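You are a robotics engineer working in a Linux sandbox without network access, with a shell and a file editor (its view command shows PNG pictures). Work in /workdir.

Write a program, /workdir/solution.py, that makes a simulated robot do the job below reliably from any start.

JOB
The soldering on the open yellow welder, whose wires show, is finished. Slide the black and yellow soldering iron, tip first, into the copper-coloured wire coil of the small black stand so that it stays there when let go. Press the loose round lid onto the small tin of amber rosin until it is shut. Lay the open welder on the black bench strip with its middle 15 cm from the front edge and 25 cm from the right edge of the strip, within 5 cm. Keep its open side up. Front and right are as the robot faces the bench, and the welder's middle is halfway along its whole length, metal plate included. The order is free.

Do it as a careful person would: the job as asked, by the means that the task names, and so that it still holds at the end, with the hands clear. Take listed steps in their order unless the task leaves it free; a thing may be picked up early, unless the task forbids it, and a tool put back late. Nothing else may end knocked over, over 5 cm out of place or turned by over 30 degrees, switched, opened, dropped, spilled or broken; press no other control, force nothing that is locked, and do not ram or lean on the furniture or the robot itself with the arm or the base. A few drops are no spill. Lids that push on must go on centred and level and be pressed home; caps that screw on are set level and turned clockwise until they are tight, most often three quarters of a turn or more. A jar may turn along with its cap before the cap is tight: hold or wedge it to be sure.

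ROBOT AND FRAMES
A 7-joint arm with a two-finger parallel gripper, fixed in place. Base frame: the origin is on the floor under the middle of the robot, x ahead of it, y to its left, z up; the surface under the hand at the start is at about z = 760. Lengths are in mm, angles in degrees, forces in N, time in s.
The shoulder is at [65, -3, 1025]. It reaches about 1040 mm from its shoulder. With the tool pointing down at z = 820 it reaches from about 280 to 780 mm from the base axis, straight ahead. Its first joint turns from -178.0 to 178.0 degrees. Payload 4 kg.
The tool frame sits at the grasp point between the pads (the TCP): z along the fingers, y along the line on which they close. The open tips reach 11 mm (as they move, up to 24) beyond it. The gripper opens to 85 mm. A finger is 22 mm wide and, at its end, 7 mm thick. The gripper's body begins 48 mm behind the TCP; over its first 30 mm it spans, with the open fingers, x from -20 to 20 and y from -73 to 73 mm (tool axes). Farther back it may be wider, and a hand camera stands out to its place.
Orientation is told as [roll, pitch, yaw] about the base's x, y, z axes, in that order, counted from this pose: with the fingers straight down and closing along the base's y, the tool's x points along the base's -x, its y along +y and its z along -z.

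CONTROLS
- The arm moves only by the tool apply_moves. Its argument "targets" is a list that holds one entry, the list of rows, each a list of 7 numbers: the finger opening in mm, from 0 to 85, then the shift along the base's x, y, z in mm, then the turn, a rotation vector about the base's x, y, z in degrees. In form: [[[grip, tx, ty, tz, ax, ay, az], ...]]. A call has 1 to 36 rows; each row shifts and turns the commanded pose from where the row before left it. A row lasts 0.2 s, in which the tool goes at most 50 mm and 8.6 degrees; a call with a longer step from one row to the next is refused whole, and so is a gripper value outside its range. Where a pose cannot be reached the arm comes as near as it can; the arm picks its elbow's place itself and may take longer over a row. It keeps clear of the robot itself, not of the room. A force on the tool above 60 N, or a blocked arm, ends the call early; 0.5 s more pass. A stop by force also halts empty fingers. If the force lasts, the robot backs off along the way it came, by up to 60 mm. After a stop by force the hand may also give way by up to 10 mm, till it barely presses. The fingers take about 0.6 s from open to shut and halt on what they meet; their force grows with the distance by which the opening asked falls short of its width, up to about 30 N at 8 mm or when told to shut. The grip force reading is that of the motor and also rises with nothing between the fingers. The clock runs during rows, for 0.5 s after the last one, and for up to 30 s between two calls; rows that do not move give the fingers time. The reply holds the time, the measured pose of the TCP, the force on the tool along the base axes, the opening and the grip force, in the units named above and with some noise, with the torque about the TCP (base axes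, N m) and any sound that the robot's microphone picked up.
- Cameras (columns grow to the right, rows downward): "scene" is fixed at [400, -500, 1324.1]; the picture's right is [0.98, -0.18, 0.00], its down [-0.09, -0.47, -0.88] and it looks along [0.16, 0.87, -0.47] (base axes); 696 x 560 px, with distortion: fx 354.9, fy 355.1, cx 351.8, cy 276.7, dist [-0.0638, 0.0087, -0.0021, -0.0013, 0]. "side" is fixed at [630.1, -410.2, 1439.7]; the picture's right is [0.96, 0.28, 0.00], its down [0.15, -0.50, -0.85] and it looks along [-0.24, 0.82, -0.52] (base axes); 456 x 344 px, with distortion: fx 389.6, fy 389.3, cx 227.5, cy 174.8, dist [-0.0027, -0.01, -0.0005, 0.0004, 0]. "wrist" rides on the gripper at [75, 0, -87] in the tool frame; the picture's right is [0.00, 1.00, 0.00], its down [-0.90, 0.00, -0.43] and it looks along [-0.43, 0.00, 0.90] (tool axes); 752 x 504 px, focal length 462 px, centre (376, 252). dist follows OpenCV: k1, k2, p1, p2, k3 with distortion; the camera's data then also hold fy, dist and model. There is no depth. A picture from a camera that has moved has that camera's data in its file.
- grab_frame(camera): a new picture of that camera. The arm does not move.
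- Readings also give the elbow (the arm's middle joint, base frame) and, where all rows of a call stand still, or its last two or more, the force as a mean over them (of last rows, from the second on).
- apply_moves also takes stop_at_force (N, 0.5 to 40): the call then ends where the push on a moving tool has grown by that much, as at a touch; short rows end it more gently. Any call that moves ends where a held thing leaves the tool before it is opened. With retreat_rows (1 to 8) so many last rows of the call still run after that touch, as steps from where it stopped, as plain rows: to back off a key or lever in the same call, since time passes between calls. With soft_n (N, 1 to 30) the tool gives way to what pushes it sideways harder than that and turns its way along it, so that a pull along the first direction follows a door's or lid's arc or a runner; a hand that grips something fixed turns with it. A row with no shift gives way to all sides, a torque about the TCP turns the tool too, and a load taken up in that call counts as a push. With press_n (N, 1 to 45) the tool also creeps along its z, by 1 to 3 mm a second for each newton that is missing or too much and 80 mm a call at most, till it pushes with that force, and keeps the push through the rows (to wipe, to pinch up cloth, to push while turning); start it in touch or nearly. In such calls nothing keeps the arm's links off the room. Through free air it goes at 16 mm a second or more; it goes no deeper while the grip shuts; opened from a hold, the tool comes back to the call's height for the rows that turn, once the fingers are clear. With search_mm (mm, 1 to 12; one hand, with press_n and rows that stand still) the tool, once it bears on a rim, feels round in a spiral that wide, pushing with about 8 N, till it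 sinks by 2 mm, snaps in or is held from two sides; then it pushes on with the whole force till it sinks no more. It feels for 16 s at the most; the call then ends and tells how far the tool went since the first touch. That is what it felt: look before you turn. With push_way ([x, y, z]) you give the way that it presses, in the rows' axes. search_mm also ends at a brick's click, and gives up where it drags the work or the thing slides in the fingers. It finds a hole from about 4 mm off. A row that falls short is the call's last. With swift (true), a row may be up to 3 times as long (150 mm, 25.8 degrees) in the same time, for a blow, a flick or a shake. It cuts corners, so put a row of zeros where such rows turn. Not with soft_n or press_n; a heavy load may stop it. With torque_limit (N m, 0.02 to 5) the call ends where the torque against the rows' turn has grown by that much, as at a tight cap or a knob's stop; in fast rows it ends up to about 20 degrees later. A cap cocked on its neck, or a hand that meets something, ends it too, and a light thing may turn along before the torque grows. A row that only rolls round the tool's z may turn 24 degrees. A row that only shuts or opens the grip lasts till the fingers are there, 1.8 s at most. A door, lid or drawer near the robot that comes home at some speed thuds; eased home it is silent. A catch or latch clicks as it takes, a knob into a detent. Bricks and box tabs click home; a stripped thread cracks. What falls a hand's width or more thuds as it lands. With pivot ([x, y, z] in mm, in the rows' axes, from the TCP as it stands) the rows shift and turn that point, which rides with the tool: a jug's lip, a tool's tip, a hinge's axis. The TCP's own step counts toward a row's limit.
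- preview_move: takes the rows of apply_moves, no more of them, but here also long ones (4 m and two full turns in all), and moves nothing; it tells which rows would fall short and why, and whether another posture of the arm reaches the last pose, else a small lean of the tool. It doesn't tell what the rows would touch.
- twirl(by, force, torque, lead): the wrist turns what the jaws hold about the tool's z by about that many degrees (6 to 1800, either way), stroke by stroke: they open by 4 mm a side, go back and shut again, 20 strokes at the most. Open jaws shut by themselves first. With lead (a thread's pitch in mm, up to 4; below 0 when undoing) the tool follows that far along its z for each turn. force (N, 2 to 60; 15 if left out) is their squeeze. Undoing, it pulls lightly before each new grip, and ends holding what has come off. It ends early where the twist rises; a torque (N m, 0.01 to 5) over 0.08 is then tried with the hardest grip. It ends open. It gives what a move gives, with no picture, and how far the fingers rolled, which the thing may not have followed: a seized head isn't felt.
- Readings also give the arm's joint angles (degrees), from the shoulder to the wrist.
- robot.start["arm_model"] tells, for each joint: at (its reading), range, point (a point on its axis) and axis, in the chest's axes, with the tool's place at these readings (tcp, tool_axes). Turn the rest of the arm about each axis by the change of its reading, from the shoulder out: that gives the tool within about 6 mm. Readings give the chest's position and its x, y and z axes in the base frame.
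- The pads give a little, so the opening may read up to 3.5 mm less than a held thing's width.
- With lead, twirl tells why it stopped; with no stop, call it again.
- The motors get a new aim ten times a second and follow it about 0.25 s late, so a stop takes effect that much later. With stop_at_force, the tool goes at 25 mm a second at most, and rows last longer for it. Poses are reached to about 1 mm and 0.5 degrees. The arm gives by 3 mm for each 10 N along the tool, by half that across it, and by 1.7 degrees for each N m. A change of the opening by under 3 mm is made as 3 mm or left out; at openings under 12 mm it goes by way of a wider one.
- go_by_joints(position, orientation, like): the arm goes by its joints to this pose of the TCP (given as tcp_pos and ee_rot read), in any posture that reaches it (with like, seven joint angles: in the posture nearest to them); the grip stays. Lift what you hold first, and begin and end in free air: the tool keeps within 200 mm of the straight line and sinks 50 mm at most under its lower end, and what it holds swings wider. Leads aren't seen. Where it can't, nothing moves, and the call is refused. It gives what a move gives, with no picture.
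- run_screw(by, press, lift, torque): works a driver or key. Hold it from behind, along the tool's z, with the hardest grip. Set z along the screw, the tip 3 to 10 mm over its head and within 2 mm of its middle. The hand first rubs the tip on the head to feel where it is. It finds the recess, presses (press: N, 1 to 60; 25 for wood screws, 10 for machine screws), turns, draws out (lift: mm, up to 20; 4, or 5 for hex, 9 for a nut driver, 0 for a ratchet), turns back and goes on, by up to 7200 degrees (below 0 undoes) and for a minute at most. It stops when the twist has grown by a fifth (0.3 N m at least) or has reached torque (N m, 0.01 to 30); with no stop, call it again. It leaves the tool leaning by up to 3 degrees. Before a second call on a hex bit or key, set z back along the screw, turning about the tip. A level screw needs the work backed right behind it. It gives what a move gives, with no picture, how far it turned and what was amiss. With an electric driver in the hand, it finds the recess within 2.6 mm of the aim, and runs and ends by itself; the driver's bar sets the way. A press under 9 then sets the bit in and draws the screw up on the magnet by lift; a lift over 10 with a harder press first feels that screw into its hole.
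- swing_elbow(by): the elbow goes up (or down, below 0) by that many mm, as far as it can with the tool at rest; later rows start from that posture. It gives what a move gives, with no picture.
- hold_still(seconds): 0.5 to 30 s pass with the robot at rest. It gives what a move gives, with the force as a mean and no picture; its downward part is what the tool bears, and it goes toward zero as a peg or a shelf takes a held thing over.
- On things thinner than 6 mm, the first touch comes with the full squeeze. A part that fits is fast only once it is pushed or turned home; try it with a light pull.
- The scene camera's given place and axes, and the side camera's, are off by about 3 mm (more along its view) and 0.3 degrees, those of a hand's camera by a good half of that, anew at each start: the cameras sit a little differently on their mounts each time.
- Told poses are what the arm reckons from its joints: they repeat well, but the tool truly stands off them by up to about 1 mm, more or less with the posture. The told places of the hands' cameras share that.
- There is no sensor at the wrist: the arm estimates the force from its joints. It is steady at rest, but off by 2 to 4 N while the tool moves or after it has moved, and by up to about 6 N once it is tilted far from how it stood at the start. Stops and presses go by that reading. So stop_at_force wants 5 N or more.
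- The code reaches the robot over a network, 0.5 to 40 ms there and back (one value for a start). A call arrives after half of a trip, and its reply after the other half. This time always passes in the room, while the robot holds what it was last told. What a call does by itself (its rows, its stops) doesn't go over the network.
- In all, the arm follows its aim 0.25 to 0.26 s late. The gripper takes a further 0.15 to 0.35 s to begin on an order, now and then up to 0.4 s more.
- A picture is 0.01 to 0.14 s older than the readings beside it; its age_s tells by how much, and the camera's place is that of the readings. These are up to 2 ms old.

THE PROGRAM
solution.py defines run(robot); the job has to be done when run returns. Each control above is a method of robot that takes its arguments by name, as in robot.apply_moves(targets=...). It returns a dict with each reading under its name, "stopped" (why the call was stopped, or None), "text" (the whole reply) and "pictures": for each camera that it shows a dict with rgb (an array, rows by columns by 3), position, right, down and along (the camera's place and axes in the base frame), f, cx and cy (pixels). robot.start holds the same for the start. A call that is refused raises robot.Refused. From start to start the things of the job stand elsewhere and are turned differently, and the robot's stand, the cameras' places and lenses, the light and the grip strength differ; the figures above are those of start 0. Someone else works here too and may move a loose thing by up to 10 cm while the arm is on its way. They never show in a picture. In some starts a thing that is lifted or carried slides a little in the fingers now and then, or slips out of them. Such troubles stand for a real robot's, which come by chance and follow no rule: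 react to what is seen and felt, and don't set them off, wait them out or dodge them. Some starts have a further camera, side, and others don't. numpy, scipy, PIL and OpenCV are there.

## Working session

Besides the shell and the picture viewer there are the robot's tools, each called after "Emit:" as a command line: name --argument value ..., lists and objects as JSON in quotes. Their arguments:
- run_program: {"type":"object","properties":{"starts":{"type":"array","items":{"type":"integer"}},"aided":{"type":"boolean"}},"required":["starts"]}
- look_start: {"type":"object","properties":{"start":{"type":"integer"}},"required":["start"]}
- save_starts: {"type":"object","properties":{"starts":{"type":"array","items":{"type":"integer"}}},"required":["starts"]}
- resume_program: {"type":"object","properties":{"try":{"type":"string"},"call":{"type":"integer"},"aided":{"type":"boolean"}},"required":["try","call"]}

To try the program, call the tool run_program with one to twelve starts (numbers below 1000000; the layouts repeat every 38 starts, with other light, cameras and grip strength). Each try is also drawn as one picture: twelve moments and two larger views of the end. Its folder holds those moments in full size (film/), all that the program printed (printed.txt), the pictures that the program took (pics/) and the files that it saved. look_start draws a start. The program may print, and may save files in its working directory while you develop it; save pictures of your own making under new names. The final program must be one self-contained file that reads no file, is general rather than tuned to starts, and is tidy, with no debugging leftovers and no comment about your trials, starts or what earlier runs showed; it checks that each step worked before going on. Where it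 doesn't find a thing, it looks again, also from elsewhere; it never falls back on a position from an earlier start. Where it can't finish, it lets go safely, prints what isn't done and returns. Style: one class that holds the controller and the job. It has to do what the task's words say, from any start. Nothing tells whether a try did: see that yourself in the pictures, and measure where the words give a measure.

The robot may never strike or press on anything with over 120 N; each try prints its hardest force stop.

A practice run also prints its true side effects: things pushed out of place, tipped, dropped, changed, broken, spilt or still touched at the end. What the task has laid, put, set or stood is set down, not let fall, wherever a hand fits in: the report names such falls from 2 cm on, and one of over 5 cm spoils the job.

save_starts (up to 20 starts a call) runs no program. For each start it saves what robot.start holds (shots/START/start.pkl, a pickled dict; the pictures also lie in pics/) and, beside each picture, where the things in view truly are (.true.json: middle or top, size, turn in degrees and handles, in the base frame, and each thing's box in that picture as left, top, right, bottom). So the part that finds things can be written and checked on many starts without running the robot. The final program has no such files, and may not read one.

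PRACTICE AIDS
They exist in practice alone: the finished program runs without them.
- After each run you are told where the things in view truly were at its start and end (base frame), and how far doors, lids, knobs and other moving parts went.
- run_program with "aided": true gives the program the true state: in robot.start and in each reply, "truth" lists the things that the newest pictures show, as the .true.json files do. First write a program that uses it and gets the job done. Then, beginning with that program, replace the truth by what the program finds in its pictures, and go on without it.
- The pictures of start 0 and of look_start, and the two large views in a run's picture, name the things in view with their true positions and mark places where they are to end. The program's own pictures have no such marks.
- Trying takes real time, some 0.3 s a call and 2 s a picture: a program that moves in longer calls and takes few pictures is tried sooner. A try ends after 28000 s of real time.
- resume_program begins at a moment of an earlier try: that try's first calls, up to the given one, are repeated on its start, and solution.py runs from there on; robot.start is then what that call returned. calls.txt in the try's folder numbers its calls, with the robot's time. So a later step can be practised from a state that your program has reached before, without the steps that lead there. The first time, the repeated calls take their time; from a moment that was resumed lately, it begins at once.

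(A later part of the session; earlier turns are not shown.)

```bash
cd /workdir/dev; sed -n 800,1200p ../solution.py
```

```text
        for behind in (None, 30, 105, -45):
            if behind is not None:
                found = self.search([view_from(behind, 135)], "tin", tin, 130)
                if found is None:
                    continue
                tin = found
            view = view_from(SIGHT_BEHIND, RESTING["tin"][0] + SIGHT_ABOVE)
            rim, share = self.fit_circle(view, "tin", tin)
            if share > 0.5:
                self.seen["tin"] = rim
                return rim, view
        del self.seen["tin"]
        raise RuntimeError("the tin is no longer where it was")

    def lid_shows_at(self, view):
        """Where the held lid shows, in the tool frame. This changes when it slides or tips."""
        return (self.fit_circle(view, "lid", self.held_pose())[0][:3] - self.tcp) @ self.axes

    def hook_lid(self, rim, depth):
        """Hook the lid's near side over the rim and level it while pushing, which centres the tin."""
        def tool(gap, height, slope):
            skirt = np.r_[placed(rim, (-TIN_RADIUS - gap, 0, height)), rim[3], slope]
            return self.tool_for(np.r_[placed(skirt, (LID_RADIUS - 1, 0, 8)), skirt[3:]])

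        self.move(*tool(4, max(12, self.held_pose()[2] - rim[2] - 30), 12), 20)
        self.settle(*tool(4, 5, 12), 0.9)
        hooked = [tool(gap, -depth, slope) for gap, slope in ((4, 12), (4, 12), (-3, 12), (-3.5, 8),
                                                              (-4, 5), (-4.5, 2.5), (-4.5, 0))]
        self.move(*tool(-3.8, -depth, 0), 3, via=hooked)

    def put_lid_on(self, tin):
        """Set the lid over the rim; where it lands on the rim instead, lift it and aim anew."""
        gripped = self.lid_shows_at(self.look())
        self.move(self.tcp + 30 * UP, self.axes, 8)
        tilt = np.degrees(np.arcsin(self.axes[2, 0]))
        _, axes = self.choose(self.poses_over(tin[:3], LID_GRIP + 8, (tilt,)), "tin", "lid")
        azimuth = azimuth_of(axes[:, 0])
        for _ in range(min(2, len(self.hook_depths))):
            tin, view = self.sight_tin(tin, azimuth)
            self.require(apart(self.lid_shows_at(view), gripped) < 2, "the lid has slid in the fingers")
            self.snapped = False
            self.hook_lid(np.r_[tin[:2], BENCH + RESTING["tin"][0], azimuth, 0], self.hook_depths.pop())
            self.press_down(8, 4)
            lid = self.held_pose()
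            above = lid[2] - BENCH - SHUT_HEIGHT
            if self.snapped or (-5 < above < 2.7 and apart(self.lid_shows_at(self.look()), gripped) < 2):
                self.seen["lid"] = lid
                self.release()
                return
            self.settle(*self.tool_for(lid, 14), 2)
        raise RuntimeError("the lid does not go over the rim")

    def press_lid(self, lid):
        """Press on the middle of the lid with the shut fingers; its snap or height tells the outcome."""
        self.opening = 0
        tcp, axes = self.choose(self.poses_over(np.r_[lid[:2], BENCH + SHUT_HEIGHT], 24, (0, 12, 24)),
                                "lid", "tin")
        self.hover(tcp, axes, 8)
        self.press_down(8, 6)
        self.require(self.tcp[2] > tcp[2] - 4, "the fingers missed the lid")
        if self.tcp[2] < tcp[2] + 3.5:      # any higher, and it lies on top of the rim
            self.press_down(45, 12)
        self.lid_state = "home" if self.snapped or self.tcp[2] < tcp[2] + 0.6 else "jammed"
        self.move(self.tcp + 70 * UP, self.axes, 15)

    @staticmethod
    def sits_on_tin(lid):
        above = lid[2] - BENCH - SHUT_HEIGHT
        return above > -4 and above + LID_RADIUS * np.sin(np.radians(lid[4])) < 5

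    def is_shut(self, lid):
        return self.lid_state == "home" and abs(lid[2] - BENCH - SHUT_HEIGHT) < 5 and lid[4] < 7

    def shut_tin(self):
        lid = self.measure_lid()
        if self.is_shut(lid):
            return
        if self.lid_state != "loose" or not self.sits_on_tin(lid):
            self.lid_state = "loose"
            self.require(self.hook_depths, "the lid will not go on")
            if lid[2] > BENCH + 12:
                self.take_lid(lid, (0, 12, 24))
                self.move(self.tcp + 30 * UP, self.axes, 8)
                self.lay_down(self.free_place("lid", self.seen["lid"]))
                lid = self.measure_lid()
            tin, _ = self.locate("tin")
            self.take_lid(lid, [tilt for tilt, radius in ((0, 705), (12, 765), (24, np.inf))
                                if apart(tin, SHOULDER) < radius])
            self.put_lid_on(tin)
            lid = self.measure_lid()
            self.require(self.snapped or self.sits_on_tin(lid), "the lid lies askew")
        self.press_lid(lid)
        self.require(self.is_shut(self.measure_lid()), "the lid is not home")

    # ------------------------------------------------------------ the iron

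    @staticmethod
    def iron_at(mouth, depth, slope=COIL_SLOPE + 1.5):
        """The iron's pose on the line through the coil's mouth, with its tip so deep in."""
        line = np.r_[mouth[:4], slope]
        return np.r_[placed(line, (depth - IRON_TIP) * X), line[3:]]

    def measure_mouth(self, views, rough):
        mouth, share = self.fit(views, "stand", rough, (4, 4, 0.6, 0.25, 0.01))
        self.require(share > 0.45, "the mouth of the coil could not be measured")
        self.seen["stand"] = mouth
        return mouth

    def iron_in_coil(self):
        """Look at the stand: its pose, and the pose and depth of an iron that sticks in it."""
        mouth, view = self.locate("stand")
        guess, score = max((self.match([view], "iron", self.iron_at(mouth, depth, -30), (6, 3, 0, 4, 0))
                            for depth in range(88, 10, -12)), key=lambda found: found[1])
        if score > 0.25:
            iron, share = self.fit([view], "iron", guess, (3, 3, 3, 2, 2))
            along, *across = (mouth[:3] - iron[:3]) @ axes_of(iron)
            if share > 0.35 and np.hypot(*across) < 10 and along < IRON_TIP and iron[4] < -15:
                self.seen["iron"] = iron
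                return mouth, iron, IRON_TIP - along
        return mouth, None, 0.0

    def measure_iron(self):
        """The pose of the loose iron. After a fall it may lean on something."""
        rough, view = self.locate("iron")
        iron, share = self.fit([view], "iron", rough, (3, 3, 1, 2, 1))
        if share > 0.78:
            return iron
        views = [view, self.look_at(rough, -20)]
        guess, _ = max((self.match(views, "iron", np.r_[rough[:2], BENCH + height, rough[3], slope], (9, 9, 6, 6, 5))
                        for height, slope in ((13, 2), (27, 11), (40, 20), (22, -10), (40, -21))),
                       key=lambda found: found[1])
        return self.fit(views, "iron", guess, (3, 3, 3, 2, 3))[0]

    def take_iron(self, iron, least_share=0.62):
        """Grip the handle. Tells whether the grip is full and lets the camera see the tip."""
        poses, flat = [], abs(iron[4]) < 8
        for along in (IRON_GRIP, 9, -68):
            for turn, slant in ((0, 54.5), (0, 25), (0, 0), (180, 0), (180, 25)):
                axes = hand_axes(iron[3] + turn, min(slant + (-iron[4] if turn else iron[4]), 60))
                lowest = 24 * abs(axes[2, 2]) + 11 * abs(axes[2, 0])
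                tcp = placed(iron, [along - (0 if slant > 50 else 4), 0, 10])
                poses.append((np.r_[tcp[:2], max(tcp[2], BENCH + lowest)], axes))
        self.opening = 48 if self.clearance(poses[0][0][None], "iron") > 90 else 32
        tcp, axes = self.choose(poses, "iron")
        self.hover(tcp, axes, 35)
        found, share = self.fit([self.look()], "iron", iron, (3, 3, 1, 2, 1))
        self.require(share > least_share and apart(found, iron) < 6, "the iron has been moved")
        self.take("iron", found, tcp + np.r_[found[:2] - iron[:2], 0], axes, (16, 28), slack=12)
        return axes is poses[0][1] and flat and self.tcp[2] < tcp[2] + 3

    def lay_iron_ready(self, iron, mouth):
        """Lay the held iron where it can be gripped well, first drawing it away from the stand."""
        back = self.strip[0]
        handy = self.free_place("iron", np.r_[mouth[:3] + 235 * heading(back - 90) - 60 * heading(back), back + 85])
        if self.way_is_free(iron, handy):
            self.carry(iron, 25, step=8)
        else:
            clear = iron + np.r_[30 * heading(azimuth_of(iron - mouth)), 0, 0]
            self.carry(clear, 3, step=6)
            self.carry(clear, 100, step=10)
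        self.lay_down(handy)

    def measure_held_iron(self, view):
        """Note how the iron sits in the fingers, searching more widely if it has slid."""
        expected, doubt = self.held_pose(), (3, 3, 3, 1, 3)
        fits = [self.fit([view], "iron", expected, doubt), self.fit([view], "iron", expected, doubt, (3, 2, 2))]
        if max(share for _, share in fits) < 0.75:
            guess, _ = self.match([view], "iron", expected, (9, 0, 9, 0, 12))
            fits += [self.fit([view], "iron", guess + [0, 0, 0, 0, turn], doubt) for turn in (0, -4, 4)]
        iron, share = max(fits, key=lambda fit: fit[1])
        self.hold_as(iron)
        self.require(share > 0.52, "the iron has shifted in the fingers")

    def band_excess(self, view):
        """By how many pixels the held iron's front yellow band differs from its expected length."""
        front, rear = (np.median(self.misses(view, [border], self.edges_near(view, ("warmth",), [border], 12)))
                       for border in iron_outline(self.held_pose(), view["eye"])[:2])
        return front - rear

    def aim_iron(self, mouth):
        """Bring the held iron over the stand and measure the coil's mouth from either side."""
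        start = self.held_pose()
        self.carry(start, 30, step=8)
        self.measure_held_iron(self.look())
        tip = np.r_[placed(start, IRON_TIP * X)[:2], BENCH + 112, start[3]]
        self.carry(self.iron_at(tip, 0))
        near = np.sign((tip[:3] - mouth[:3]) @ heading(mouth[3] + 90)) or 1
        views = []
        for side in (near, -near, near, -near):
            over = mouth[:3] + 20 * heading(mouth[3]) + 48 * side * heading(mouth[3] + 90) + 40 * UP
            self.carry(self.iron_at(np.r_[over, mouth[3]], 0))
            view = self.look()
            found = self.search([view], "stand", mouth, 130)
            self.require(found is not None, "the stand is no longer where it was")
            views = (views if apart(found, mouth) < 5 else []) + [view] * int(apart(found, mouth) < 15)
            mouth = self.seen["stand"] = found
            if len(views) == 2:
                break
        self.require(len(views) == 2, "the stand keeps moving")
        mouth = self.measure_mouth(views, self.match(views, "stand", mouth, (3, 3, 0, 4, 0))[0])
        self.measure_held_iron(views[-1])
        return mouth

    def slide_iron(self, mouth, depth):
        """Slide the iron in so deep. The light stand gives way unfelt, so the camera watches it."""
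        touched = self.feel(*self.tool_for(self.iron_at(mouth, depth)), 5)
        view = self.look()
        stand, score = self.match([view], "stand", self.seen["stand"], (12, 4, 0, 0, 0))
        if score < 0.3 or apart(stand, self.seen["stand"]) > 7 or (touched and depth < FULL_DEPTH):
            self.carry(self.iron_at(mouth, -32), step=6)
            self.carry(self.iron_at(mouth, -32), 25)
            raise RuntimeError("the iron did not go into the coil")
        self.seen["stand"] = stand
        return view

    def enter_coil(self, mouth):
        """Put the tip into the mouth; if the iron slides in the fingers meanwhile, aim anew."""
        for step in (20, 6, 6, 6):
            self.carry(self.iron_at(mouth, -32), step=step)
            view = self.look()
            self.measure_held_iron(view)
            excess = self.band_excess(view)
            self.settle(*self.tool_for(self.iron_at(mouth, -10)), 1.0)
            if abs(self.band_excess(self.slide_iron(mouth, 14)) - excess) < 1.2:
                break

    def stow_iron(self):
        mouth, iron, depth = self.iron_in_coil()
        if depth > FULL_DEPTH - 12:
            return
        if iron is not None:
            self.take_iron(iron, least_share=0.35)
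        else:
            self.seen.setdefault("iron", mouth)     # leaning on the stand, it escapes a survey
            iron = self.measure_iron()
            if not self.take_iron(iron):
                self.lay_iron_ready(iron, mouth)
                raise RuntimeError("the iron had to be laid down for a better grip")
            mouth = self.aim_iron(mouth)
            self.enter_coil(mouth)
        for stage in (34, 60, FULL_DEPTH):
            if stage > depth:
                self.slide_iron(mouth, stage)
        self.seen["iron"] = self.held_pose()
        self.release()
        self.require(self.iron_in_coil()[2] > FULL_DEPTH - 12, "the iron does not sit in the coil")
        self.rise(290)      # above the loop of its cord

    # ------------------------------------------------------------ the welder

    def lay_welder(self):
        if self.right_edge is None:
            self.right_edge = self.find_right_edge()
        goal = self.on_bench(self.right_edge - GOAL_FROM_RIGHT, GOAL_FROM_FRONT, RESTING["welder"][0])
        welder, _ = self.locate("welder")
        if apart(welder, goal) < 24:
            return
        places = [np.r_[goal + shift, welder[3] + turn, 0] for turn in (0, -20, 20, -45, 45)
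                  for shift in (np.zeros(3), *arc(0, X, Y, 18, 0, 315, 8))]
        place = max(places, key=lambda pose: min(self.clearance(self.points_of("welder", pose), "welder"), 45))
        cage = placed(welder, [-32, WELDER_AXIS, -1])
        tcp, axes = self.choose([(cage, hand_axes(welder[3] + turn, tilt))
                                 for turn in (0, 180) for tilt in (15, 30, 0, 45)], "welder")
        self.hover(tcp, axes, 65)
        found, score = self.match([self.look()], "welder", welder, (8, 8, 0, 4, 0))
        self.require(score > 0.45 and apart(found, welder) < 7, "the welder has been moved")
        self.take("welder", welder, tcp, axes, (59.5, 72), opening=58)
        self.carry(welder, 22 if self.way_is_free(welder, place) else 45, step=8)
        self.lay_down(place)
        welder, _ = self.locate("welder")
        self.require(apart(welder, goal) < 24, "the welder is off its place")

    # ------------------------------------------------------------ the job

    def attempt(self, step, tries):
        """Run a step until it works, and tell whether it did. Each step looks before it acts.

        A slip earns the two tries that it takes to lay the thing ready and to pick it up again.
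        """
        self.slips = failures = 0
        while failures < tries + 2 * min(self.slips, 20):
            try:
                self.find_bench()
                step()
                return True
            except (RuntimeError, self.robot.Refused) as error:
                print(f"Setback: {error}.")
                failures += 1
            try:
                self.let_go()
            except (RuntimeError, self.robot.Refused) as error:
                print(f"Setback while letting go: {error}.")
        return False

    def run(self):
        """Do the job. The welder comes last, since the loose iron's cord lies across its way."""
        steps = {"the rosin tin is not shut": self.shut_tin,
                 "the soldering iron is not in its stand": self.stow_iron}
        for tries in (10, 3):       # the things of one step may have been in the way of the other
            undone = [lack for lack, step in steps.items() if not self.attempt(step, tries)]
            if not undone:
                break
        if not self.attempt(self.lay_welder, 10):
            undone.append("the open welder is not in its place")
        for lack in undone:
            print(f"Not done: {lack}.")
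        if not undone:
            print("Done: the tin is shut, the iron is in its stand and the welder is in its place.")


def run(robot):
    BenchJob(robot).run()
```

Emit:
run_program --starts '[128,129,130,131,132,133,134,135,136,137,138,139]'

```text
start 128: the program ran to its end; ended at 173 s after 123 calls; force stops 0; side effects: none; picture: runs/064_start128/film.png
truly, at the start (base frame, mm): soldering iron middle [462.0, 290.0, 773.0], turned 54.0 degrees; iron stand coil top [318.0, 530.0, 795.0], turned -136.0 degrees; rosin tin middle [214.0, 637.0, 770.0], turned -19.0 degrees; open welder middle [646.0, 330.0, 786.0], turned -34.0 degrees; black bench strip top [187.0, 527.0, 760.0], turned -45.0 degrees; rosin tin lid middle [56.0, 580.0, 764.0], turned -45.0 degrees; iron stand middle [297.0, 509.0, 804.0], turned -45.0 degrees; heater plate middle [322.0, 664.0, 771.0], turned -47.0 degrees
truly, at the end (base frame, mm): soldering iron middle [265.0, 479.0, 840.0], turned -50.0 degrees; iron stand coil top [318.0, 530.0, 795.0], turned -136.0 degrees; rosin tin middle [215.0, 643.0, 770.0], turned -20.0 degrees; open welder middle [507.0, 223.0, 786.0], turned -34.0 degrees; black bench strip top [187.0, 527.0, 760.0], turned -45.0 degrees; stripped cord end middle [690.0, 242.0, 763.0], turned 162.0 degrees; cord tail middle [745.0, 233.0, 766.0]; strain relief middle [800.0, 227.0, 768.0], turned -6.0 degrees; iron stand middle [297.0, 509.0, 804.0], turned -45.0 degrees; long-nose pliers middle [516.0, 564.0, 766.0], turned 10.0 degrees; long bolt middle [834.0, 259.0, 763.0], turned 64.0 degrees; iron cord middle [576.0, 594.0, 1054.0]; long bolt middle [786.0, 404.0, 763.0], turned -154.0 degrees; long bolt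 middle [802.0, 385.0, 763.0], turned -104.0 degrees; long bolt middle [842.0, 291.0, 763.0], turned -122.0 degrees; long bolt middle [854.0, 219.0, 763.0], turned -85.0 degrees
truly, parts that move: pliers handle turns from 0 (shut) to 28 (open) degrees: 0 at the start, 0 to 0 on the way, 0 at the end
Done: the tin is shut, the iron is in its stand and the welder is in its place.

start 129: the program ran to its end; ended at 221 s after 148 calls; force stops 0; side effects: none; picture: runs/064_start129/film.png
truly, at the start (base frame, mm): soldering iron middle [426.0, 325.0, 773.0], turned 54.0 degrees; iron stand coil top [283.0, 565.0, 795.0], turned -136.0 degrees; rosin tin middle [153.0, 670.0, 770.0], turned -32.0 degrees; open welder middle [611.0, 365.0, 786.0], turned -34.0 degrees; black bench strip top [152.0, 562.0, 760.0], turned -45.0 degrees; rosin tin lid middle [21.0, 615.0, 764.0], turned -45.0 degrees; iron stand middle [262.0, 544.0, 804.0], turned -45.0 degrees
truly, at the end (base frame, mm): soldering iron middle [230.0, 514.0, 840.0], turned -49.0 degrees; iron stand coil top [283.0, 565.0, 795.0], turned -136.0 degrees; rosin tin middle [152.0, 675.0, 770.0], turned -30.0 degrees; open welder middle [469.0, 252.0, 786.0], turned -35.0 degrees; black bench strip top [152.0, 562.0, 760.0], turned -45.0 degrees; stripped cord end middle [655.0, 277.0, 763.0], turned 162.0 degrees; cord tail middle [710.0, 268.0, 766.0]; strain relief middle [765.0, 262.0, 768.0], turned -6.0 degrees; iron stand middle [261.0, 545.0, 804.0], turned -45.0 degrees; long-nose pliers middle [481.0, 599.0, 766.0], turned 10.0 degrees; long bolt middle [799.0, 294.0, 763.0], turned 64.0 degrees; long bolt middle [751.0, 439.0, 763.0], turned -154.0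 degrees; iron cord middle [544.0, 631.0, 1056.0]
truly, parts that move: pliers handle turns from 0 (shut) to 28 (open) degrees: 0 at the start, 0 to 0 on the way, 0 at the end
Setback: the arm met something.
Done: the tin is shut, the iron is in its stand and the welder is in its place.

start 130: the program ran to its end; ended at 174 s after 122 calls; force stops 0; side effects: none; picture: runs/064_start130/film.png
truly, at the start (base frame, mm): soldering iron middle [462.0, 290.0, 773.0], turned 54.0 degrees; iron stand coil top [318.0, 530.0, 795.0], turned -136.0 degrees; rosin tin middle [247.0, 370.0, 770.0], turned -82.0 degrees; open welder middle [646.0, 330.0, 786.0], turned -34.0 degrees; black bench strip top [187.0, 527.0, 760.0], turned -45.0 degrees; iron stand middle [297.0, 509.0, 804.0], turned -45.0 degrees; short screw middle [484.0, 478.0, 762.0], turned -25.0 degrees; long-nose pliers middle [516.0, 564.0, 766.0], turned 10.0 degrees; iron cord middle [714.0, 538.0, 1037.0]
truly, at the end (base frame, mm): soldering iron middle [265.0, 479.0, 840.0], turned -49.0 degrees; iron stand coil top [318.0, 530.0, 795.0], turned -136.0 degrees; rosin tin middle [250.0, 375.0, 770.0], turned -82.0 degrees; open welder middle [505.0, 220.0, 786.0], turned -34.0 degrees; black bench strip top [187.0, 527.0, 760.0], turned -45.0 degrees; stripped cord end middle [690.0, 242.0, 763.0], turned 162.0 degrees; rosin tin lid middle [250.0, 375.0, 779.0], turned -72.0 degrees; cord tail middle [745.0, 233.0, 766.0]; strain relief middle [800.0, 227.0, 768.0], turned -6.0 degrees; iron stand middle [297.0, 509.0, 804.0], turned -45.0 degrees; long-nose pliers middle [516.0, 564.0, 766.0], turned 10.0 degrees; long bolt middle [834.0, 259.0, 763.0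], turned 64.0 degrees; iron cord middle [578.0, 592.0, 1057.0]; long bolt middle [786.0, 404.0, 763.0], turned -154.0 degrees; long bolt middle [842.0, 291.0, 763.0], turned -122.0 degrees; long bolt middle [854.0, 220.0, 763.0], turned -85.0 degrees
truly, parts that move: pliers handle turns from 0 (shut) to 28 (open) degrees: 0 at the start, 0 to 0 on the way, 0 at the end
Done: the tin is shut, the iron is in its stand and the welder is in its place.

start 131: the program ran to its end; ended at 173 s after 122 calls; force stops 0; side effects: none; picture: runs/064_start131/film.png
truly, at the start (base frame, mm): soldering iron middle [497.0, 254.0, 773.0], turned 54.0 degrees; iron stand coil top [354.0, 494.0, 795.0], turned -136.0 degrees; rosin tin middle [189.0, 663.0, 770.0], turned 43.0 degrees; open welder middle [681.0, 294.0, 786.0], turned -34.0 degrees; black bench strip top [223.0, 491.0, 760.0], turned -45.0 degrees; rosin tin lid middle [92.0, 544.0, 764.0], turned -45.0 degrees; iron stand middle [332.0, 474.0, 804.0], turned -45.0 degrees
truly, at the end (base frame, mm): soldering iron middle [300.0, 443.0, 840.0], turned -49.0 degrees; iron stand coil top [354.0, 495.0, 795.0], turned -136.0 degrees; rosin tin middle [190.0, 667.0, 770.0], turned 43.0 degrees; open welder middle [537.0, 185.0, 786.0], turned -34.0 degrees; black bench strip top [223.0, 491.0, 760.0], turned -45.0 degrees; stripped cord end middle [726.0, 206.0, 763.0], turned 162.0 degrees; cord tail middle [781.0, 197.0, 766.0]; solder wire middle [696.0, 395.0, 761.0], turned -45.0 degrees; strain relief middle [836.0, 192.0, 768.0], turned -6.0 degrees; iron stand middle [332.0, 474.0, 804.0], turned -45.0 degrees; long-nose pliers middle [552.0, 529.0, 766.0],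 turned 10.0 degrees; long bolt middle [869.0, 223.0, 763.0], turned 64.0 degrees; iron cord middle [614.0, 557.0, 1057.0]; long bolt middle [822.0, 368.0, 763.0], turned -154.0 degrees
truly, parts that move: pliers handle turns from 0 (shut) to 28 (open) degrees: 0 at the start, 0 to 0 on the way, 0 at the end
Done: the tin is shut, the iron is in its stand and the welder is in its place.

start 132: the program ran to its end; ended at 176 s after 125 calls; force stops 0; side effects: none; picture: runs/064_start132/film.png
truly, at the start (base frame, mm): soldering iron middle [391.0, 290.0, 773.0], turned 54.0 degrees; iron stand coil top [247.0, 530.0, 795.0], turned -136.0 degrees; rosin tin middle [148.0, 607.0, 770.0], turned -84.0 degrees; open welder middle [575.0, 330.0, 786.0], turned -34.0 degrees; black bench strip top [116.0, 527.0, 760.0], turned -45.0 degrees; rosin tin lid middle [-14.0, 580.0, 764.0], turned -45.0 degrees; iron stand middle [226.0, 509.0, 804.0], turned -45.0 degrees
truly, at the end (base frame, mm): soldering iron middle [195.0, 479.0, 840.0], turned -50.0 degrees; iron stand coil top [248.0, 530.0, 795.0], turned -136.0 degrees; rosin tin middle [149.0, 611.0, 770.0], turned -86.0 degrees; open welder middle [431.0, 219.0, 786.0], turned -34.0 degrees; black bench strip top [116.0, 527.0, 760.0], turned -45.0 degrees; stripped cord end middle [620.0, 242.0, 763.0], turned 162.0 degrees; cord tail middle [675.0, 233.0, 766.0]; solder wire middle [590.0, 431.0, 761.0], turned -45.0 degrees; strain relief middle [729.0, 227.0, 768.0], turned -6.0 degrees; iron stand middle [226.0, 510.0, 804.0], turned -45.0 degrees; long-nose pliers middle [446.0, 564.0, 766.0], turned 10.0 degrees; long bolt middle [763.0, 259.0, 763.0], turned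 64.0 degrees; iron cord middle [506.0, 593.0, 1054.0]; long bolt middle [715.0, 404.0, 763.0], turned -154.0 degrees
truly, parts that move: pliers handle turns from 0 (shut) to 28 (open) degrees: 0 at the start, 0 to 0 on the way, 0 at the end
Done: the tin is shut, the iron is in its stand and the welder is in its place.

start 133: the program ran to its end; ended at 175 s after 122 calls; force stops 0; side effects: none; picture: runs/064_start133/film.png
truly, at the start (base frame, mm): soldering iron middle [497.0, 255.0, 773.0], turned 54.0 degrees; iron stand coil top [354.0, 495.0, 795.0], turned -136.0 degrees; rosin tin middle [289.0, 567.0, 770.0], turned -30.0 degrees; open welder middle [681.0, 294.0, 786.0], turned -34.0 degrees; black bench strip top [223.0, 492.0, 760.0], turned -45.0 degrees; iron stand middle [332.0, 474.0, 804.0], turned -45.0 degrees; long-nose pliers middle [552.0, 529.0, 766.0], turned 10.0 degrees; pliers handle middle [523.0, 551.0, 766.0], turned to 0.0 degrees (shut 0.0, open 28.0); rosin tin lid middle [92.0, 545.0, 764.0], turned -45.0 degrees; heater plate middle [358.0, 629.0, 771.0], turned -47.0 degrees; short screw middle [620.0, 467.0, 762.0], turned -49.0 degrees; housing screw middle [638.0, 457.0, 762.0], turned 42.0 degrees
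truly, at the end (base frame, mm): soldering iron middle [301.0, 443.0, 840.0], turned -50.0 degrees; iron stand coil top [354.0, 495.0, 795.0], turned -136.0 degrees; rosin tin middle [290.0, 571.0, 770.0], turned -31.0 degrees; open welder middle [538.0, 181.0, 786.0], turned -34.0 degrees; black bench strip top [223.0, 492.0, 760.0], turned -45.0 degrees; stripped cord end middle [726.0, 206.0, 763.0], turned 162.0 degrees; cord tail middle [781.0, 197.0, 766.0]; solder wire middle [696.0, 396.0, 761.0], turned -45.0 degrees; strain relief middle [835.0, 192.0, 768.0], turned -6.0 degrees; iron stand middle [332.0, 474.0, 804.0], turned -45.0 degrees; long-nose pliers middle [552.0, 529.0, 766.0], turned 10.0 degrees; long bolt middle [869.0, 223.0, 763.0], turned 64.0 degrees; iron cord middle [612.0, 558.0, 1054.0]; long bolt middle [821.0, 368.0, 763.0], turned -154.0 degrees
truly, parts that move: pliers handle turns from 0 (shut) to 28 (open) degrees: 0 at the start, 0 to 0 on the way, 0 at the end
Done: the tin is shut, the iron is in its stand and the welder is in its place.

start 134: the program ran to its end; ended at 173 s after 123 calls; force stops 0; side effects: none; picture: runs/064_start134/film.png
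truly, at the start (base frame, mm): soldering iron middle [462.0, 290.0, 773.0], turned 54.0 degrees; iron stand coil top [318.0, 530.0, 795.0], turned -136.0 degrees; rosin tin middle [297.0, 392.0, 770.0], turned -54.0 degrees; open welder middle [646.0, 330.0, 786.0], turned -34.0 degrees; black bench strip top [187.0, 527.0, 760.0], turned -45.0 degrees; iron stand middle [297.0, 509.0, 804.0], turned -45.0 degrees; rosin tin lid middle [56.0, 580.0, 764.0], turned -45.0 degrees; heater plate middle [322.0, 664.0, 771.0], turned -47.0 degrees; short screw middle [484.0, 478.0, 762.0], turned -25.0 degrees; long-nose pliers middle [516.0, 564.0, 766.0], turned 10.0 degrees; heater plate middle [384.0, 700.0, 771.0], turned -45.0 degrees; pliers handle middle [488.0, 587.0, 766.0], turned to 0.0 degrees (shut 0.0, open 28.0)
truly, at the end (base frame, mm): soldering iron middle [265.0, 479.0, 840.0], turned -49.0 degrees; iron stand coil top [318.0, 530.0, 795.0], turned -136.0 degrees; rosin tin middle [300.0, 397.0, 770.0], turned -52.0 degrees; open welder middle [504.0, 221.0, 786.0], turned -34.0 degrees; black bench strip top [187.0, 527.0, 760.0], turned -45.0 degrees; rosin tin lid middle [300.0, 397.0, 779.0], turned -76.0 degrees; stripped cord end middle [690.0, 242.0, 763.0], turned 162.0 degrees; cord tail middle [745.0, 233.0, 766.0]; strain relief middle [800.0, 227.0, 768.0], turned -6.0 degrees; iron stand middle [297.0, 509.0, 804.0], turned -45.0 degrees; long-nose pliers middle [516.0, 564.0, 766.0], turned 10.0 degrees; iron cord middle [578.0, 592.0, 1058.0]
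truly, parts that move: pliers handle turns from 0 (shut) to 28 (open) degrees: 0 at the start, 0 to 0 on the way, 0 at the end
Done: the tin is shut, the iron is in its stand and the welder is in its place.

start 135: the program ran to its end; ended at 177 s after 123 calls; force stops 0; side effects: none; picture: runs/064_start135/film.png
truly, at the start (base frame, mm): soldering iron middle [462.0, 219.0, 773.0], turned 54.0 degrees; iron stand coil top [318.0, 459.0, 795.0], turned -136.0 degrees; rosin tin middle [148.0, 375.0, 770.0], turned 4.0 degrees; open welder middle [646.0, 259.0, 786.0], turned -34.0 degrees; black bench strip top [187.0, 456.0, 760.0], turned -45.0 degrees; iron stand middle [297.0, 438.0, 804.0], turned -45.0 degrees; short screw middle [484.0, 407.0, 762.0], turned -25.0 degrees; heater plate middle [322.0, 593.0, 771.0], turned -47.0 degrees; long-nose pliers middle [516.0, 493.0, 766.0], turned 10.0 degrees; pliers handle middle [488.0, 516.0, 766.0], turned to 0.0 degrees (shut 0.0, open 28.0); rosin tin lid middle [57.0, 509.0, 764.0], turned -45.0 degrees; heater plate middle [384.0, 629.0, 771.0], turned -45.0 degrees; short screw middle [585.0, 432.0, 762.0], turned -49.0 degrees; housing screw middle [603.0, 421.0, 762.0], turned 42.0 degrees; housing screw middle [614.0, 405.0, 762.0], turned 85.0 degrees; iron cord middle [714.0, 467.0, 1037.0]
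truly, at the end (base frame, mm): soldering iron middle [265.0, 408.0, 840.0], turned -49.0 degrees; iron stand coil top [318.0, 459.0, 795.0], turned -136.0 degrees; rosin tin middle [149.0, 379.0, 770.0], turned 4.0 degrees; open welder middle [506.0, 146.0, 786.0], turned -33.0 degrees; black bench strip top [187.0, 456.0, 760.0], turned -45.0 degrees; stripped cord end middle [690.0, 171.0, 763.0], turned 162.0 degrees; cord tail middle [745.0, 162.0, 766.0]; solder wire middle [661.0, 360.0, 761.0], turned -45.0 degrees; strain relief middle [800.0, 156.0, 768.0], turned -6.0 degrees; iron stand middle [297.0, 439.0, 804.0], turned -45.0 degrees; long-nose pliers middle [516.0, 493.0, 766.0], turned 10.0 degrees; long bolt middle [834.0, 188.0, 763.0], turned 64.0 degrees; rosin tin lid middle [149.0, 379.0, 779.0], turned -58.0 degrees; iron cord middle [578.0, 522.0, 1058.0]; long bolt middle [786.0, 333.0, 763.0], turned -154.0 degrees; long bolt middle [842.0, 220.0, 763.0], turned -122.0 degrees
truly, parts that move: pliers handle turns from 0 (shut) to 28 (open) degrees: 0 at the start, 0 to 0 on the way, 0 at the end
Done: the tin is shut, the iron is in its stand and the welder is in its place.

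start 136: the program ran to its end; ended at 245 s after 158 calls; force stops 0; side effects: none; picture: runs/064_start136/film.png
truly, at the start (base frame, mm): soldering iron middle [426.0, 254.0, 773.0], turned 54.0 degrees; iron stand coil top [283.0, 495.0, 795.0], turned -136.0 degrees; rosin tin middle [123.0, 390.0, 770.0], turned 6.0 degrees; open welder middle [611.0, 294.0, 786.0], turned -34.0 degrees; black bench strip top [152.0, 491.0, 760.0], turned -45.0 degrees; short screw middle [449.0, 442.0, 762.0], turned -25.0 degrees; iron stand middle [261.0, 474.0, 804.0], turned -45.0 degrees; long-nose pliers middle [481.0, 529.0, 766.0], turned 10.0 degrees; iron cord middle [678.0, 502.0, 1037.0]; short screw middle [550.0, 467.0, 762.0], turned -49.0 degrees; housing screw middle [567.0, 457.0, 762.0], turned 42.0 degrees; housing screw middle [578.0, 441.0, 762.0], turned 85.0 degrees; pliers handle middle [452.0, 551.0, 766.0], turned to 0.0 degrees (shut 0.0, open 28.0); solder wire middle [625.0, 396.0, 761.0], turned -45.0 degrees; short screw middle [614.0, 447.0, 762.0], turned -28.0 degrees; heater plate middle [287.0, 629.0, 771.0], turned -47.0 degrees
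truly, at the end (base frame, mm): soldering iron middle [230.0, 443.0, 840.0], turned -49.0 degrees; iron stand coil top [283.0, 495.0, 795.0], turned -136.0 degrees; rosin tin middle [124.0, 396.0, 770.0], turned 6.0 degrees; open welder middle [464.0, 186.0, 786.0], turned -34.0 degrees; black bench strip top [152.0, 491.0, 760.0], turned -45.0 degrees; cord tail middle [710.0, 197.0, 766.0]; solder wire middle [625.0, 396.0, 761.0], turned -45.0 degrees; iron stand middle [261.0, 474.0, 804.0], turned -45.0 degrees; strain relief middle [765.0, 192.0, 768.0], turned -6.0 degrees; rosin tin lid middle [124.0, 396.0, 779.0], turned -53.0 degrees; long-nose pliers middle [481.0, 529.0, 766.0], turned 10.0 degrees; iron cord middle [543.0, 558.0, 1057.0]
truly, parts that move: pliers handle turns from 0 (shut) to 28 (open) degrees: 0 at the start, 0 to 0 on the way, 0 at the end
Setback: the iron slipped out of the fingers.
Setback: the iron slipped out of the fingers.
Done: the tin is shut, the iron is in its stand and the welder is in its place.

start 137: the program ran to its end; ended at 202 s after 139 calls; force stops 0; side effects: none; picture: runs/064_start137/film.png
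truly, at the start (base frame, mm): soldering iron middle [462.0, 290.0, 773.0], turned 54.0 degrees; iron stand coil top [318.0, 530.0, 795.0], turned -136.0 degrees; rosin tin middle [149.0, 475.0, 770.0], turned -139.0 degrees; open welder middle [646.0, 330.0, 786.0], turned -34.0 degrees; black bench strip top [187.0, 527.0, 760.0], turned -45.0 degrees; iron stand middle [297.0, 509.0, 804.0], turned -45.0 degrees; short screw middle [484.0, 478.0, 762.0], turned -25.0 degrees; long-nose pliers middle [516.0, 564.0, 766.0], turned 10.0 degrees; iron cord middle [714.0, 538.0, 1037.0]
truly, at the end (base frame, mm): soldering iron middle [265.0, 479.0, 840.0], turned -49.0 degrees; iron stand coil top [318.0, 530.0, 795.0], turned -136.0 degrees; rosin tin middle [151.0, 481.0, 770.0], turned -138.0 degrees; open welder middle [502.0, 219.0, 786.0], turned -33.0 degrees; black bench strip top [187.0, 527.0, 760.0], turned -45.0 degrees; cord tail middle [745.0, 233.0, 766.0]; strain relief middle [800.0, 227.0, 768.0], turned -6.0 degrees; iron stand middle [297.0, 510.0, 804.0], turned -45.0 degrees; long-nose pliers middle [516.0, 564.0, 766.0], turned 10.0 degrees; iron cord middle [578.0, 593.0, 1058.0]
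truly, parts that move: pliers handle turns from 0 (shut) to 28 (open) degrees: 0 at the start, 0 to 0 on the way, 0 at the end
Setback: the iron slipped out of the fingers.
Done: the tin is shut, the iron is in its stand and the welder is in its place.

start 138: the program ran to its end; ended at 176 s after 126 calls; force stops 0; side effects: none; picture: runs/064_start138/film.png
truly, at the start (base frame, mm): soldering iron middle [426.0, 254.0, 773.0], turned 54.0 degrees; iron stand coil top [283.0, 494.0, 795.0], turned -136.0 degrees; rosin tin middle [293.0, 385.0, 770.0], turned -41.0 degrees; open welder middle [611.0, 294.0, 786.0], turned -34.0 degrees; black bench strip top [152.0, 491.0, 760.0], turned -45.0 degrees; iron stand middle [262.0, 474.0, 804.0], turned -45.0 degrees; rosin tin lid middle [21.0, 544.0, 764.0], turned -45.0 degrees; heater plate middle [287.0, 629.0, 771.0], turned -47.0 degrees; short screw middle [449.0, 442.0, 762.0], turned -25.0 degrees; long-nose pliers middle [481.0, 529.0, 766.0], turned 10.0 degrees; pliers handle middle [453.0, 551.0, 766.0], turned to 0.0 degrees (shut 0.0, open 28.0); heater plate middle [349.0, 665.0, 771.0], turned -45.0 degrees
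truly, at the end (base frame, mm): soldering iron middle [230.0, 443.0, 840.0], turned -50.0 degrees; iron stand coil top [283.0, 495.0, 795.0], turned -136.0 degrees; rosin tin middle [293.0, 390.0, 770.0], turned -42.0 degrees; open welder middle [469.0, 187.0, 786.0], turned -34.0 degrees; black bench strip top [152.0, 491.0, 760.0], turned -45.0 degrees; stripped cord end middle [655.0, 206.0, 763.0], turned 162.0 degrees; rosin tin lid middle [293.0, 390.0, 779.0], turned -50.0 degrees; cord tail middle [710.0, 197.0, 766.0]; strain relief middle [765.0, 192.0, 768.0], turned -6.0 degrees; iron stand middle [262.0, 474.0, 804.0], turned -45.0 degrees; long-nose pliers middle [481.0, 529.0, 766.0], turned 10.0 degrees; long bolt middle [799.0, 223.0, 763.0], turned 64.0 degrees; iron cord middle [541.0, 558.0, 1054.0]; long bolt middle [751.0, 368.0, 763.0], turned -154.0 degrees; long bolt middle [767.0, 349.0, 763.0], turned -104.0 degrees; pliers handle middle [453.0, 551.0, 766.0], turned to -0.0 degrees (shut 0.0, open 28.0)
truly, parts that move: pliers handle turns from 0 (shut) to 28 (open) degrees: 0 at the start, 0 to 0 on the way, -0 at the end
Done: the tin is shut, the iron is in its stand and the welder is in its place.

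start 139: the program ran to its end; ended at 255 s after 168 calls; force stops 0; side effects: none; picture: runs/064_start139/film.png
truly, at the start (base frame, mm): soldering iron middle [481.0, -172.0, 773.0], turned 9.0 degrees; iron stand coil top [550.0, 99.0, 795.0], turned 179.0 degrees; rosin tin middle [349.0, 418.0, 770.0], turned -154.0 degrees; open welder middle [640.0, -274.0, 786.0], turned -79.0 degrees; black bench strip top [455.0, 190.0, 760.0], turned -90.0 degrees; iron stand middle [520.0, 100.0, 804.0], turned -90.0 degrees; rosin tin lid middle [400.0, 320.0, 764.0], turned -90.0 degrees; heater plate middle [648.0, 191.0, 771.0], turned -92.0 degrees; heater plate middle [716.0, 173.0, 771.0], turned -91.0 degrees; short screw middle [630.0, -55.0, 762.0], turned -70.0 degrees; long-nose pliers middle [714.0, -17.0, 766.0], turned -35.0 degrees; pliers handle middle [710.0, 20.0, 766.0], turned to 0.0 degrees (shut 0.0, open 28.0)
truly, at the end (base frame, mm): soldering iron middle [476.0, 103.0, 840.0], turned -96.0 degrees; iron stand coil top [550.0, 100.0, 795.0], turned 178.0 degrees; rosin tin middle [353.0, 423.0, 770.0], turned -155.0 degrees; open welder middle [461.0, -251.0, 786.0], turned -79.0 degrees; black bench strip top [455.0, 190.0, 760.0], turned -90.0 degrees; stripped cord end middle [609.0, -368.0, 763.0], turned 117.0 degrees; cord tail middle [641.0, -413.0, 766.0]; solder wire middle [722.0, -213.0, 761.0], turned -90.0 degrees; strain relief middle [676.0, -455.0, 768.0], turned -51.0 degrees; iron stand middle [521.0, 101.0, 804.0], turned -91.0 degrees; long-nose pliers middle [714.0, -17.0, 766.0], turned -35.0 degrees; long bolt middle [722.0, -457.0, 763.0], turned 19.0 degrees; iron cord middle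 [777.0, -37.0, 1054.0]; long bolt middle [791.0, -321.0, 763.0], turned 161.0 degrees
truly, parts that move: pliers handle turns from 0 (shut) to 28 (open) degrees: 0 at the start, 0 to 0 on the way, 0 at the end; iron socket switch turns from -12 (shut) to 12 (open) degrees: -12 at the start, -12 to -12 on the way, -12 at the end
Setback: the iron has shifted in the fingers.
Setback: the iron slipped out of the fingers.
Done: the tin is shut, the iron is in its stand and the welder is in its place.
```

```bash
cd /workdir/runs/064_start129; ls; cat printed.txt; cut -c1-220 calls.txt | head -160; ls pics | head -100
```

```text
calls.txt
film
film.png
pics
printed.txt
solution.py
Setback: the arm met something.
Done: the tin is shut, the iron is in its stand and the welder is in its place.
1 1.9 s go_by_joints
2 6.9 s go_by_joints
3 7.6 s apply_moves
4 7.7 s grab_frame
5 11.0 s go_by_joints
6 11.7 s apply_moves
7 11.7 s grab_frame
8 14.3 s go_by_joints
9 15.1 s apply_moves
10 15.1 s grab_frame
11 17.8 s go_by_joints
12 18.5 s apply_moves
13 18.6 s grab_frame
14 20.6 s go_by_joints
15 21.3 s apply_moves
16 21.3 s grab_frame
17 27.5 s go_by_joints
18 28.2 s apply_moves
19 28.3 s grab_frame
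20 31.1 s go_by_joints
21 31.9 s apply_moves
22 31.9 s grab_frame
23 34.4 s go_by_joints
24 35.1 s apply_moves
25 35.2 s grab_frame
26 35.3 s preview_move
27 37.3 s apply_moves
28 38.6 s apply_moves
29 38.7 s grab_frame
30 39.9 s apply_moves
31 42.0 s apply_moves
32 43.9 s apply_moves
33 43.9 s grab_frame
34 45.6 s apply_moves
35 45.6 s preview_move
36 47.8 s apply_moves
37 47.8 s grab_frame
38 49.4 s apply_moves
39 50.3 s apply_moves
40 53.5 s apply_moves
41 54.8 s apply_moves
42 54.8 s grab_frame
43 56.5 s apply_moves
44 58.0 s apply_moves
45 59.4 s apply_moves
46 62.4 s go_by_joints
47 63.1 s apply_moves
48 63.2 s grab_frame
49 66.7 s go_by_joints
50 67.4 s apply_moves
51 67.4 s grab_frame
52 67.7 s preview_move
53 69.8 s apply_moves
54 71.1 s apply_moves
55 72.8 s apply_moves
56 75.8 s apply_moves
57 77.5 s apply_moves
58 79.0 s apply_moves
59 80.5 s apply_moves
60 84.4 s go_by_joints
61 85.2 s apply_moves
62 85.2 s grab_frame
63 88.7 s go_by_joints
64 89.4 s apply_moves
65 89.5 s grab_frame
66 93.6 s go_by_joints
67 94.3 s apply_moves
68 94.4 s grab_frame
69 98.3 s go_by_joints
70 99.1 s apply_moves
71 99.1 s grab_frame
72 99.4 s preview_move
73 103.7 s apply_moves
74 105.0 s apply_moves
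75 105.0 s grab_frame
76 107.3 s apply_moves
77 109.1 s apply_moves
78 110.7 s apply_moves
79 110.7 s grab_frame
80 113.4 s apply_moves
81 117.2 s apply_moves
82 118.0 s apply_moves
83 119.0 s apply_moves
84 122.2 s apply_moves
85 123.3 s apply_moves
86 124.7 s apply_moves
87 133.0 s go_by_joints
88 133.8 s apply_moves
89 133.8 s grab_frame
90 136.2 s go_by_joints
91 136.9 s apply_moves
92 136.9 s grab_frame
93 139.4 s go_by_joints
94 140.2 s apply_moves
95 140.2 s grab_frame
96 140.5 s preview_move
97 146.5 s apply_moves
98 147.9 s apply_moves
99 147.9 s grab_frame
100 150.2 s apply_moves
101 152.0 s apply_moves
102 153.6 s apply_moves
103 153.6 s grab_frame
104 156.4 s apply_moves
105 160.8 s apply_moves
106 160.9 s grab_frame
107 162.8 s apply_moves
108 162.8 s grab_frame
109 164.8 s apply_moves
110 164.9 s grab_frame
111 166.3 s apply_moves
112 168.0 s apply_moves
113 168.1 s grab_frame
114 169.7 s apply_moves
115 169.7 s grab_frame
116 171.7 s apply_moves
117 171.8 s grab_frame
118 173.8 s apply_moves
119 173.8 s grab_frame
120 175.0 s apply_moves
121 176.5 s apply_moves
122 177.8 s apply_moves
123 178.9 s go_by_joints
124 179.7 s apply_moves
125 179.7 s grab_frame
126 181.6 s apply_moves
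127 186.6 s go_by_joints
128 187.3 s apply_moves
129 187.3 s grab_frame
130 194.9 s go_by_joints
131 195.6 s apply_moves
132 195.6 s grab_frame
133 195.8 s preview_move
134 198.6 s apply_moves
135 199.7 s apply_moves
136 199.8 s grab_frame
137 203.2 s apply_moves
138 205.1 s apply_moves
139 206.9 s apply_moves
140 209.1 s apply_moves
141 210.1 s apply_moves
142 211.6 s apply_moves
143 212.7 s apply_moves
144 214.2 s apply_moves
145 215.4 s apply_moves
146 220.4 s go_by_joints
147 221.2 s apply_moves
148 221.2 s grab_frame
000_scene.json
000_scene.png
000_side.json
000_side.png
000_wrist.json
000_wrist.png
005_wrist.json
005_wrist.png
008_wrist.json
008_wrist.png
012_wrist.json
012_wrist.png
015_wrist.json
015_wrist.png
019_wrist.json
019_wrist.png
023_wrist.json
023_wrist.png
026_wrist.json
026_wrist.png
030_wrist.json
030_wrist.png
034_wrist.json
034_wrist.png
039_wrist.json
039_wrist.png
044_wrist.json
044_wrist.png
050_wrist.json
050_wrist.png
057_wrist.json
057_wrist.png
061_wrist.json
061_wrist.png
075_wrist.json
075_wrist.png
078_wrist.json
078_wrist.png
082_wrist.json
082_wrist.png
086_wrist.json
086_wrist.png
091_wrist.json
091_wrist.png
096_wrist.json
096_wrist.png
109_wrist.json
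109_wrist.png
112_wrist.json
112_wrist.png
116_wrist.json
116_wrist.png
121_wrist.json
121_wrist.png
125_wrist.json
125_wrist.png
129_wrist.json
129_wrist.png
131_wrist.json
131_wrist.png
134_wrist.json
134_wrist.png
137_wrist.json
137_wrist.png
139_wrist.json
139_wrist.png
141_wrist.json
141_wrist.png
144_wrist.json
144_wrist.png
150_wrist.json
150_wrist.png
155_wrist.json
155_wrist.png
158_wrist.json
158_wrist.png
163_wrist.json
163_wrist.png
177_wrist.json
177_wrist.png
```

View /workdir/runs/064_start129/film.png

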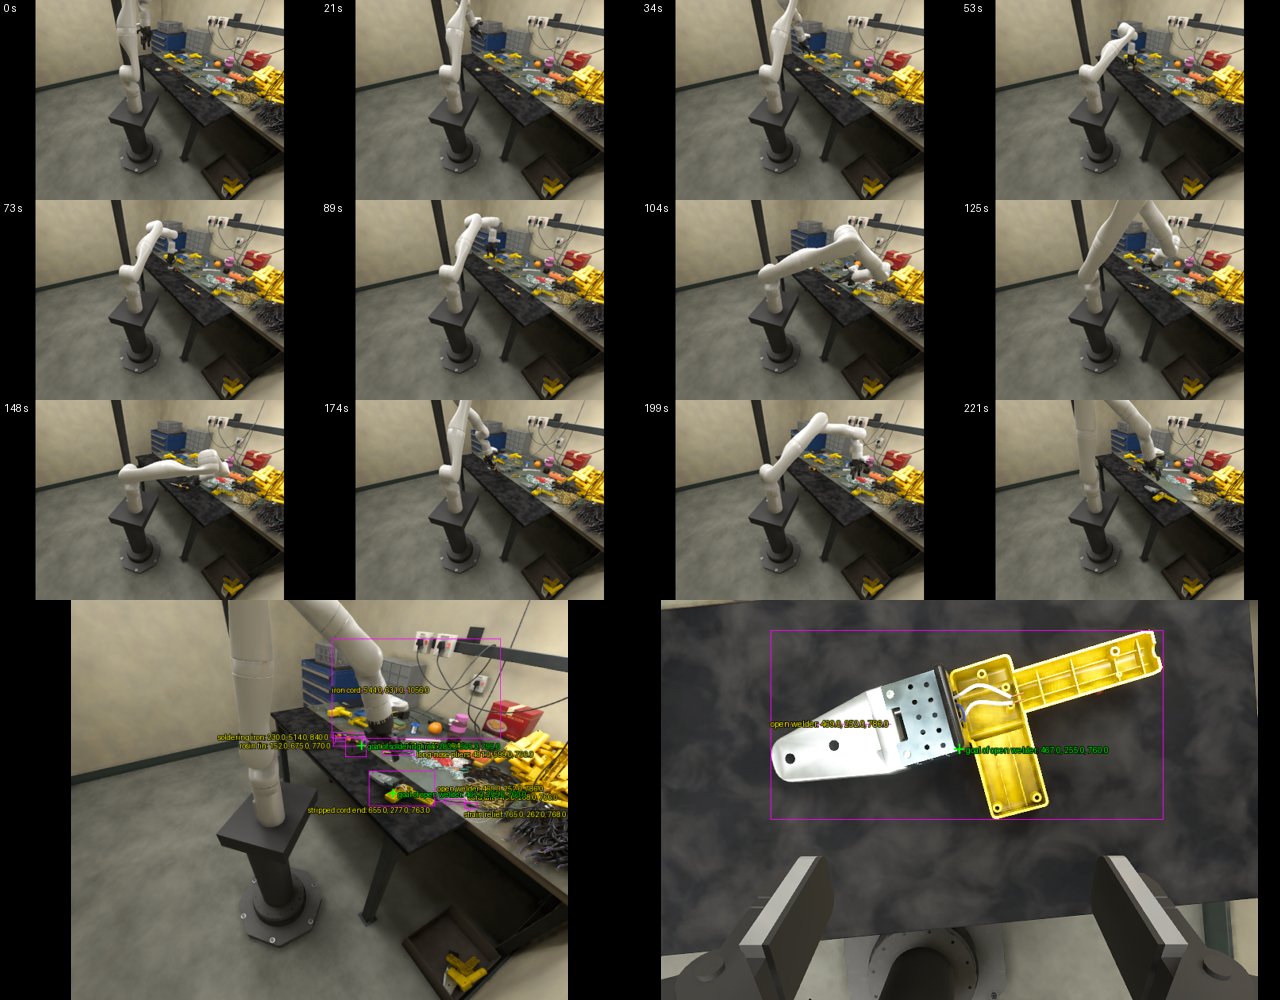

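```bash
cd /workdir; cat > solution.py <<'E'
def run(robot):
    print(robot.start["stopped"])
    print(robot.start["text"])
E
```

```text
(no output)
```

Emit:
resume_program --try "064_start129" --call 81

```text
start 129: the program ran to its end; ended at 117 s after 0 calls; force stops 0; side effects: iron is still touched; iron cord is still touched; picture: runs/065_start129/film.png
truly, at the start (base frame, mm): soldering iron middle [426.0, 325.0, 773.0], turned 54.0 degrees; iron stand coil top [283.0, 565.0, 795.0], turned -136.0 degrees; rosin tin middle [153.0, 670.0, 770.0], turned -32.0 degrees; open welder middle [611.0, 365.0, 786.0], turned -34.0 degrees; black bench strip top [152.0, 562.0, 760.0], turned -45.0 degrees; rosin tin lid middle [21.0, 615.0, 764.0], turned -45.0 degrees; iron stand middle [262.0, 544.0, 804.0], turned -45.0 degrees
truly, at the end (base frame, mm): soldering iron middle [237.0, 441.0, 932.0], turned -46.0 degrees; iron stand coil top [283.0, 565.0, 795.0], turned -136.0 degrees; rosin tin middle [152.0, 675.0, 770.0], turned -30.0 degrees; open welder middle [611.0, 365.0, 786.0], turned -34.0 degrees; black bench strip top [152.0, 562.0, 760.0], turned -45.0 degrees; iron stand middle [262.0, 544.0, 804.0], turned -45.0 degrees; rosin tin lid middle [152.0, 675.0, 779.0], turned -56.0 degrees; heater plate middle [287.0, 699.0, 771.0], turned -47.0 degrees; long-nose pliers middle [481.0, 599.0, 766.0], turned 10.0 degrees; pliers handle middle [453.0, 622.0, 766.0], turned to 0.0 degrees (shut 0.0, open 28.0); heater plate middle [349.0, 735.0, 771.0], turned -45.0 degrees; iron cord middle [563.0, 594.0, 1105.0]
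truly, parts that move: pliers handle turns from 0 (shut) to 28 (open) degrees: 0 at the start, 0 to 0 on the way, 0 at the end
stopped in row 15: the arm was blocked (forearm on the robot's body); the commanded pose is now the measured one
t: 117.2
tcp_pos: [220.1, 420.9, 962.7]
ee_rot: [-0.5, 20.8, -131.2]
contact_force: [1.1, 0.1, -1.7]
ft_torque: [-0.05, 0.19, 0.06]
gripper_width: 20.3
gripper_force: 30.8
joint angles: [94.0, 13.0, 23.0, 113.5, 4.6, 35.3, -26.7]
elbow: [58.9, 96.9, 1434.1]
joints allow a turn about the tool's z of: [0.0, -260.0]
the forearm leant on something, up to 47 N
chest position: [0.0, -0.0, 1024.9]
chest axes: [[1.0, 0.0, 0.0], [0.0, 1.0, 0.0], [0.0, 0.0, 1.0]]
hardest press of base, trunk or arm so far: 43 N
stops so far: 1
stopped in row 15: the arm was blocked (forearm on the robot's body); the commanded pose is now the measured one
```

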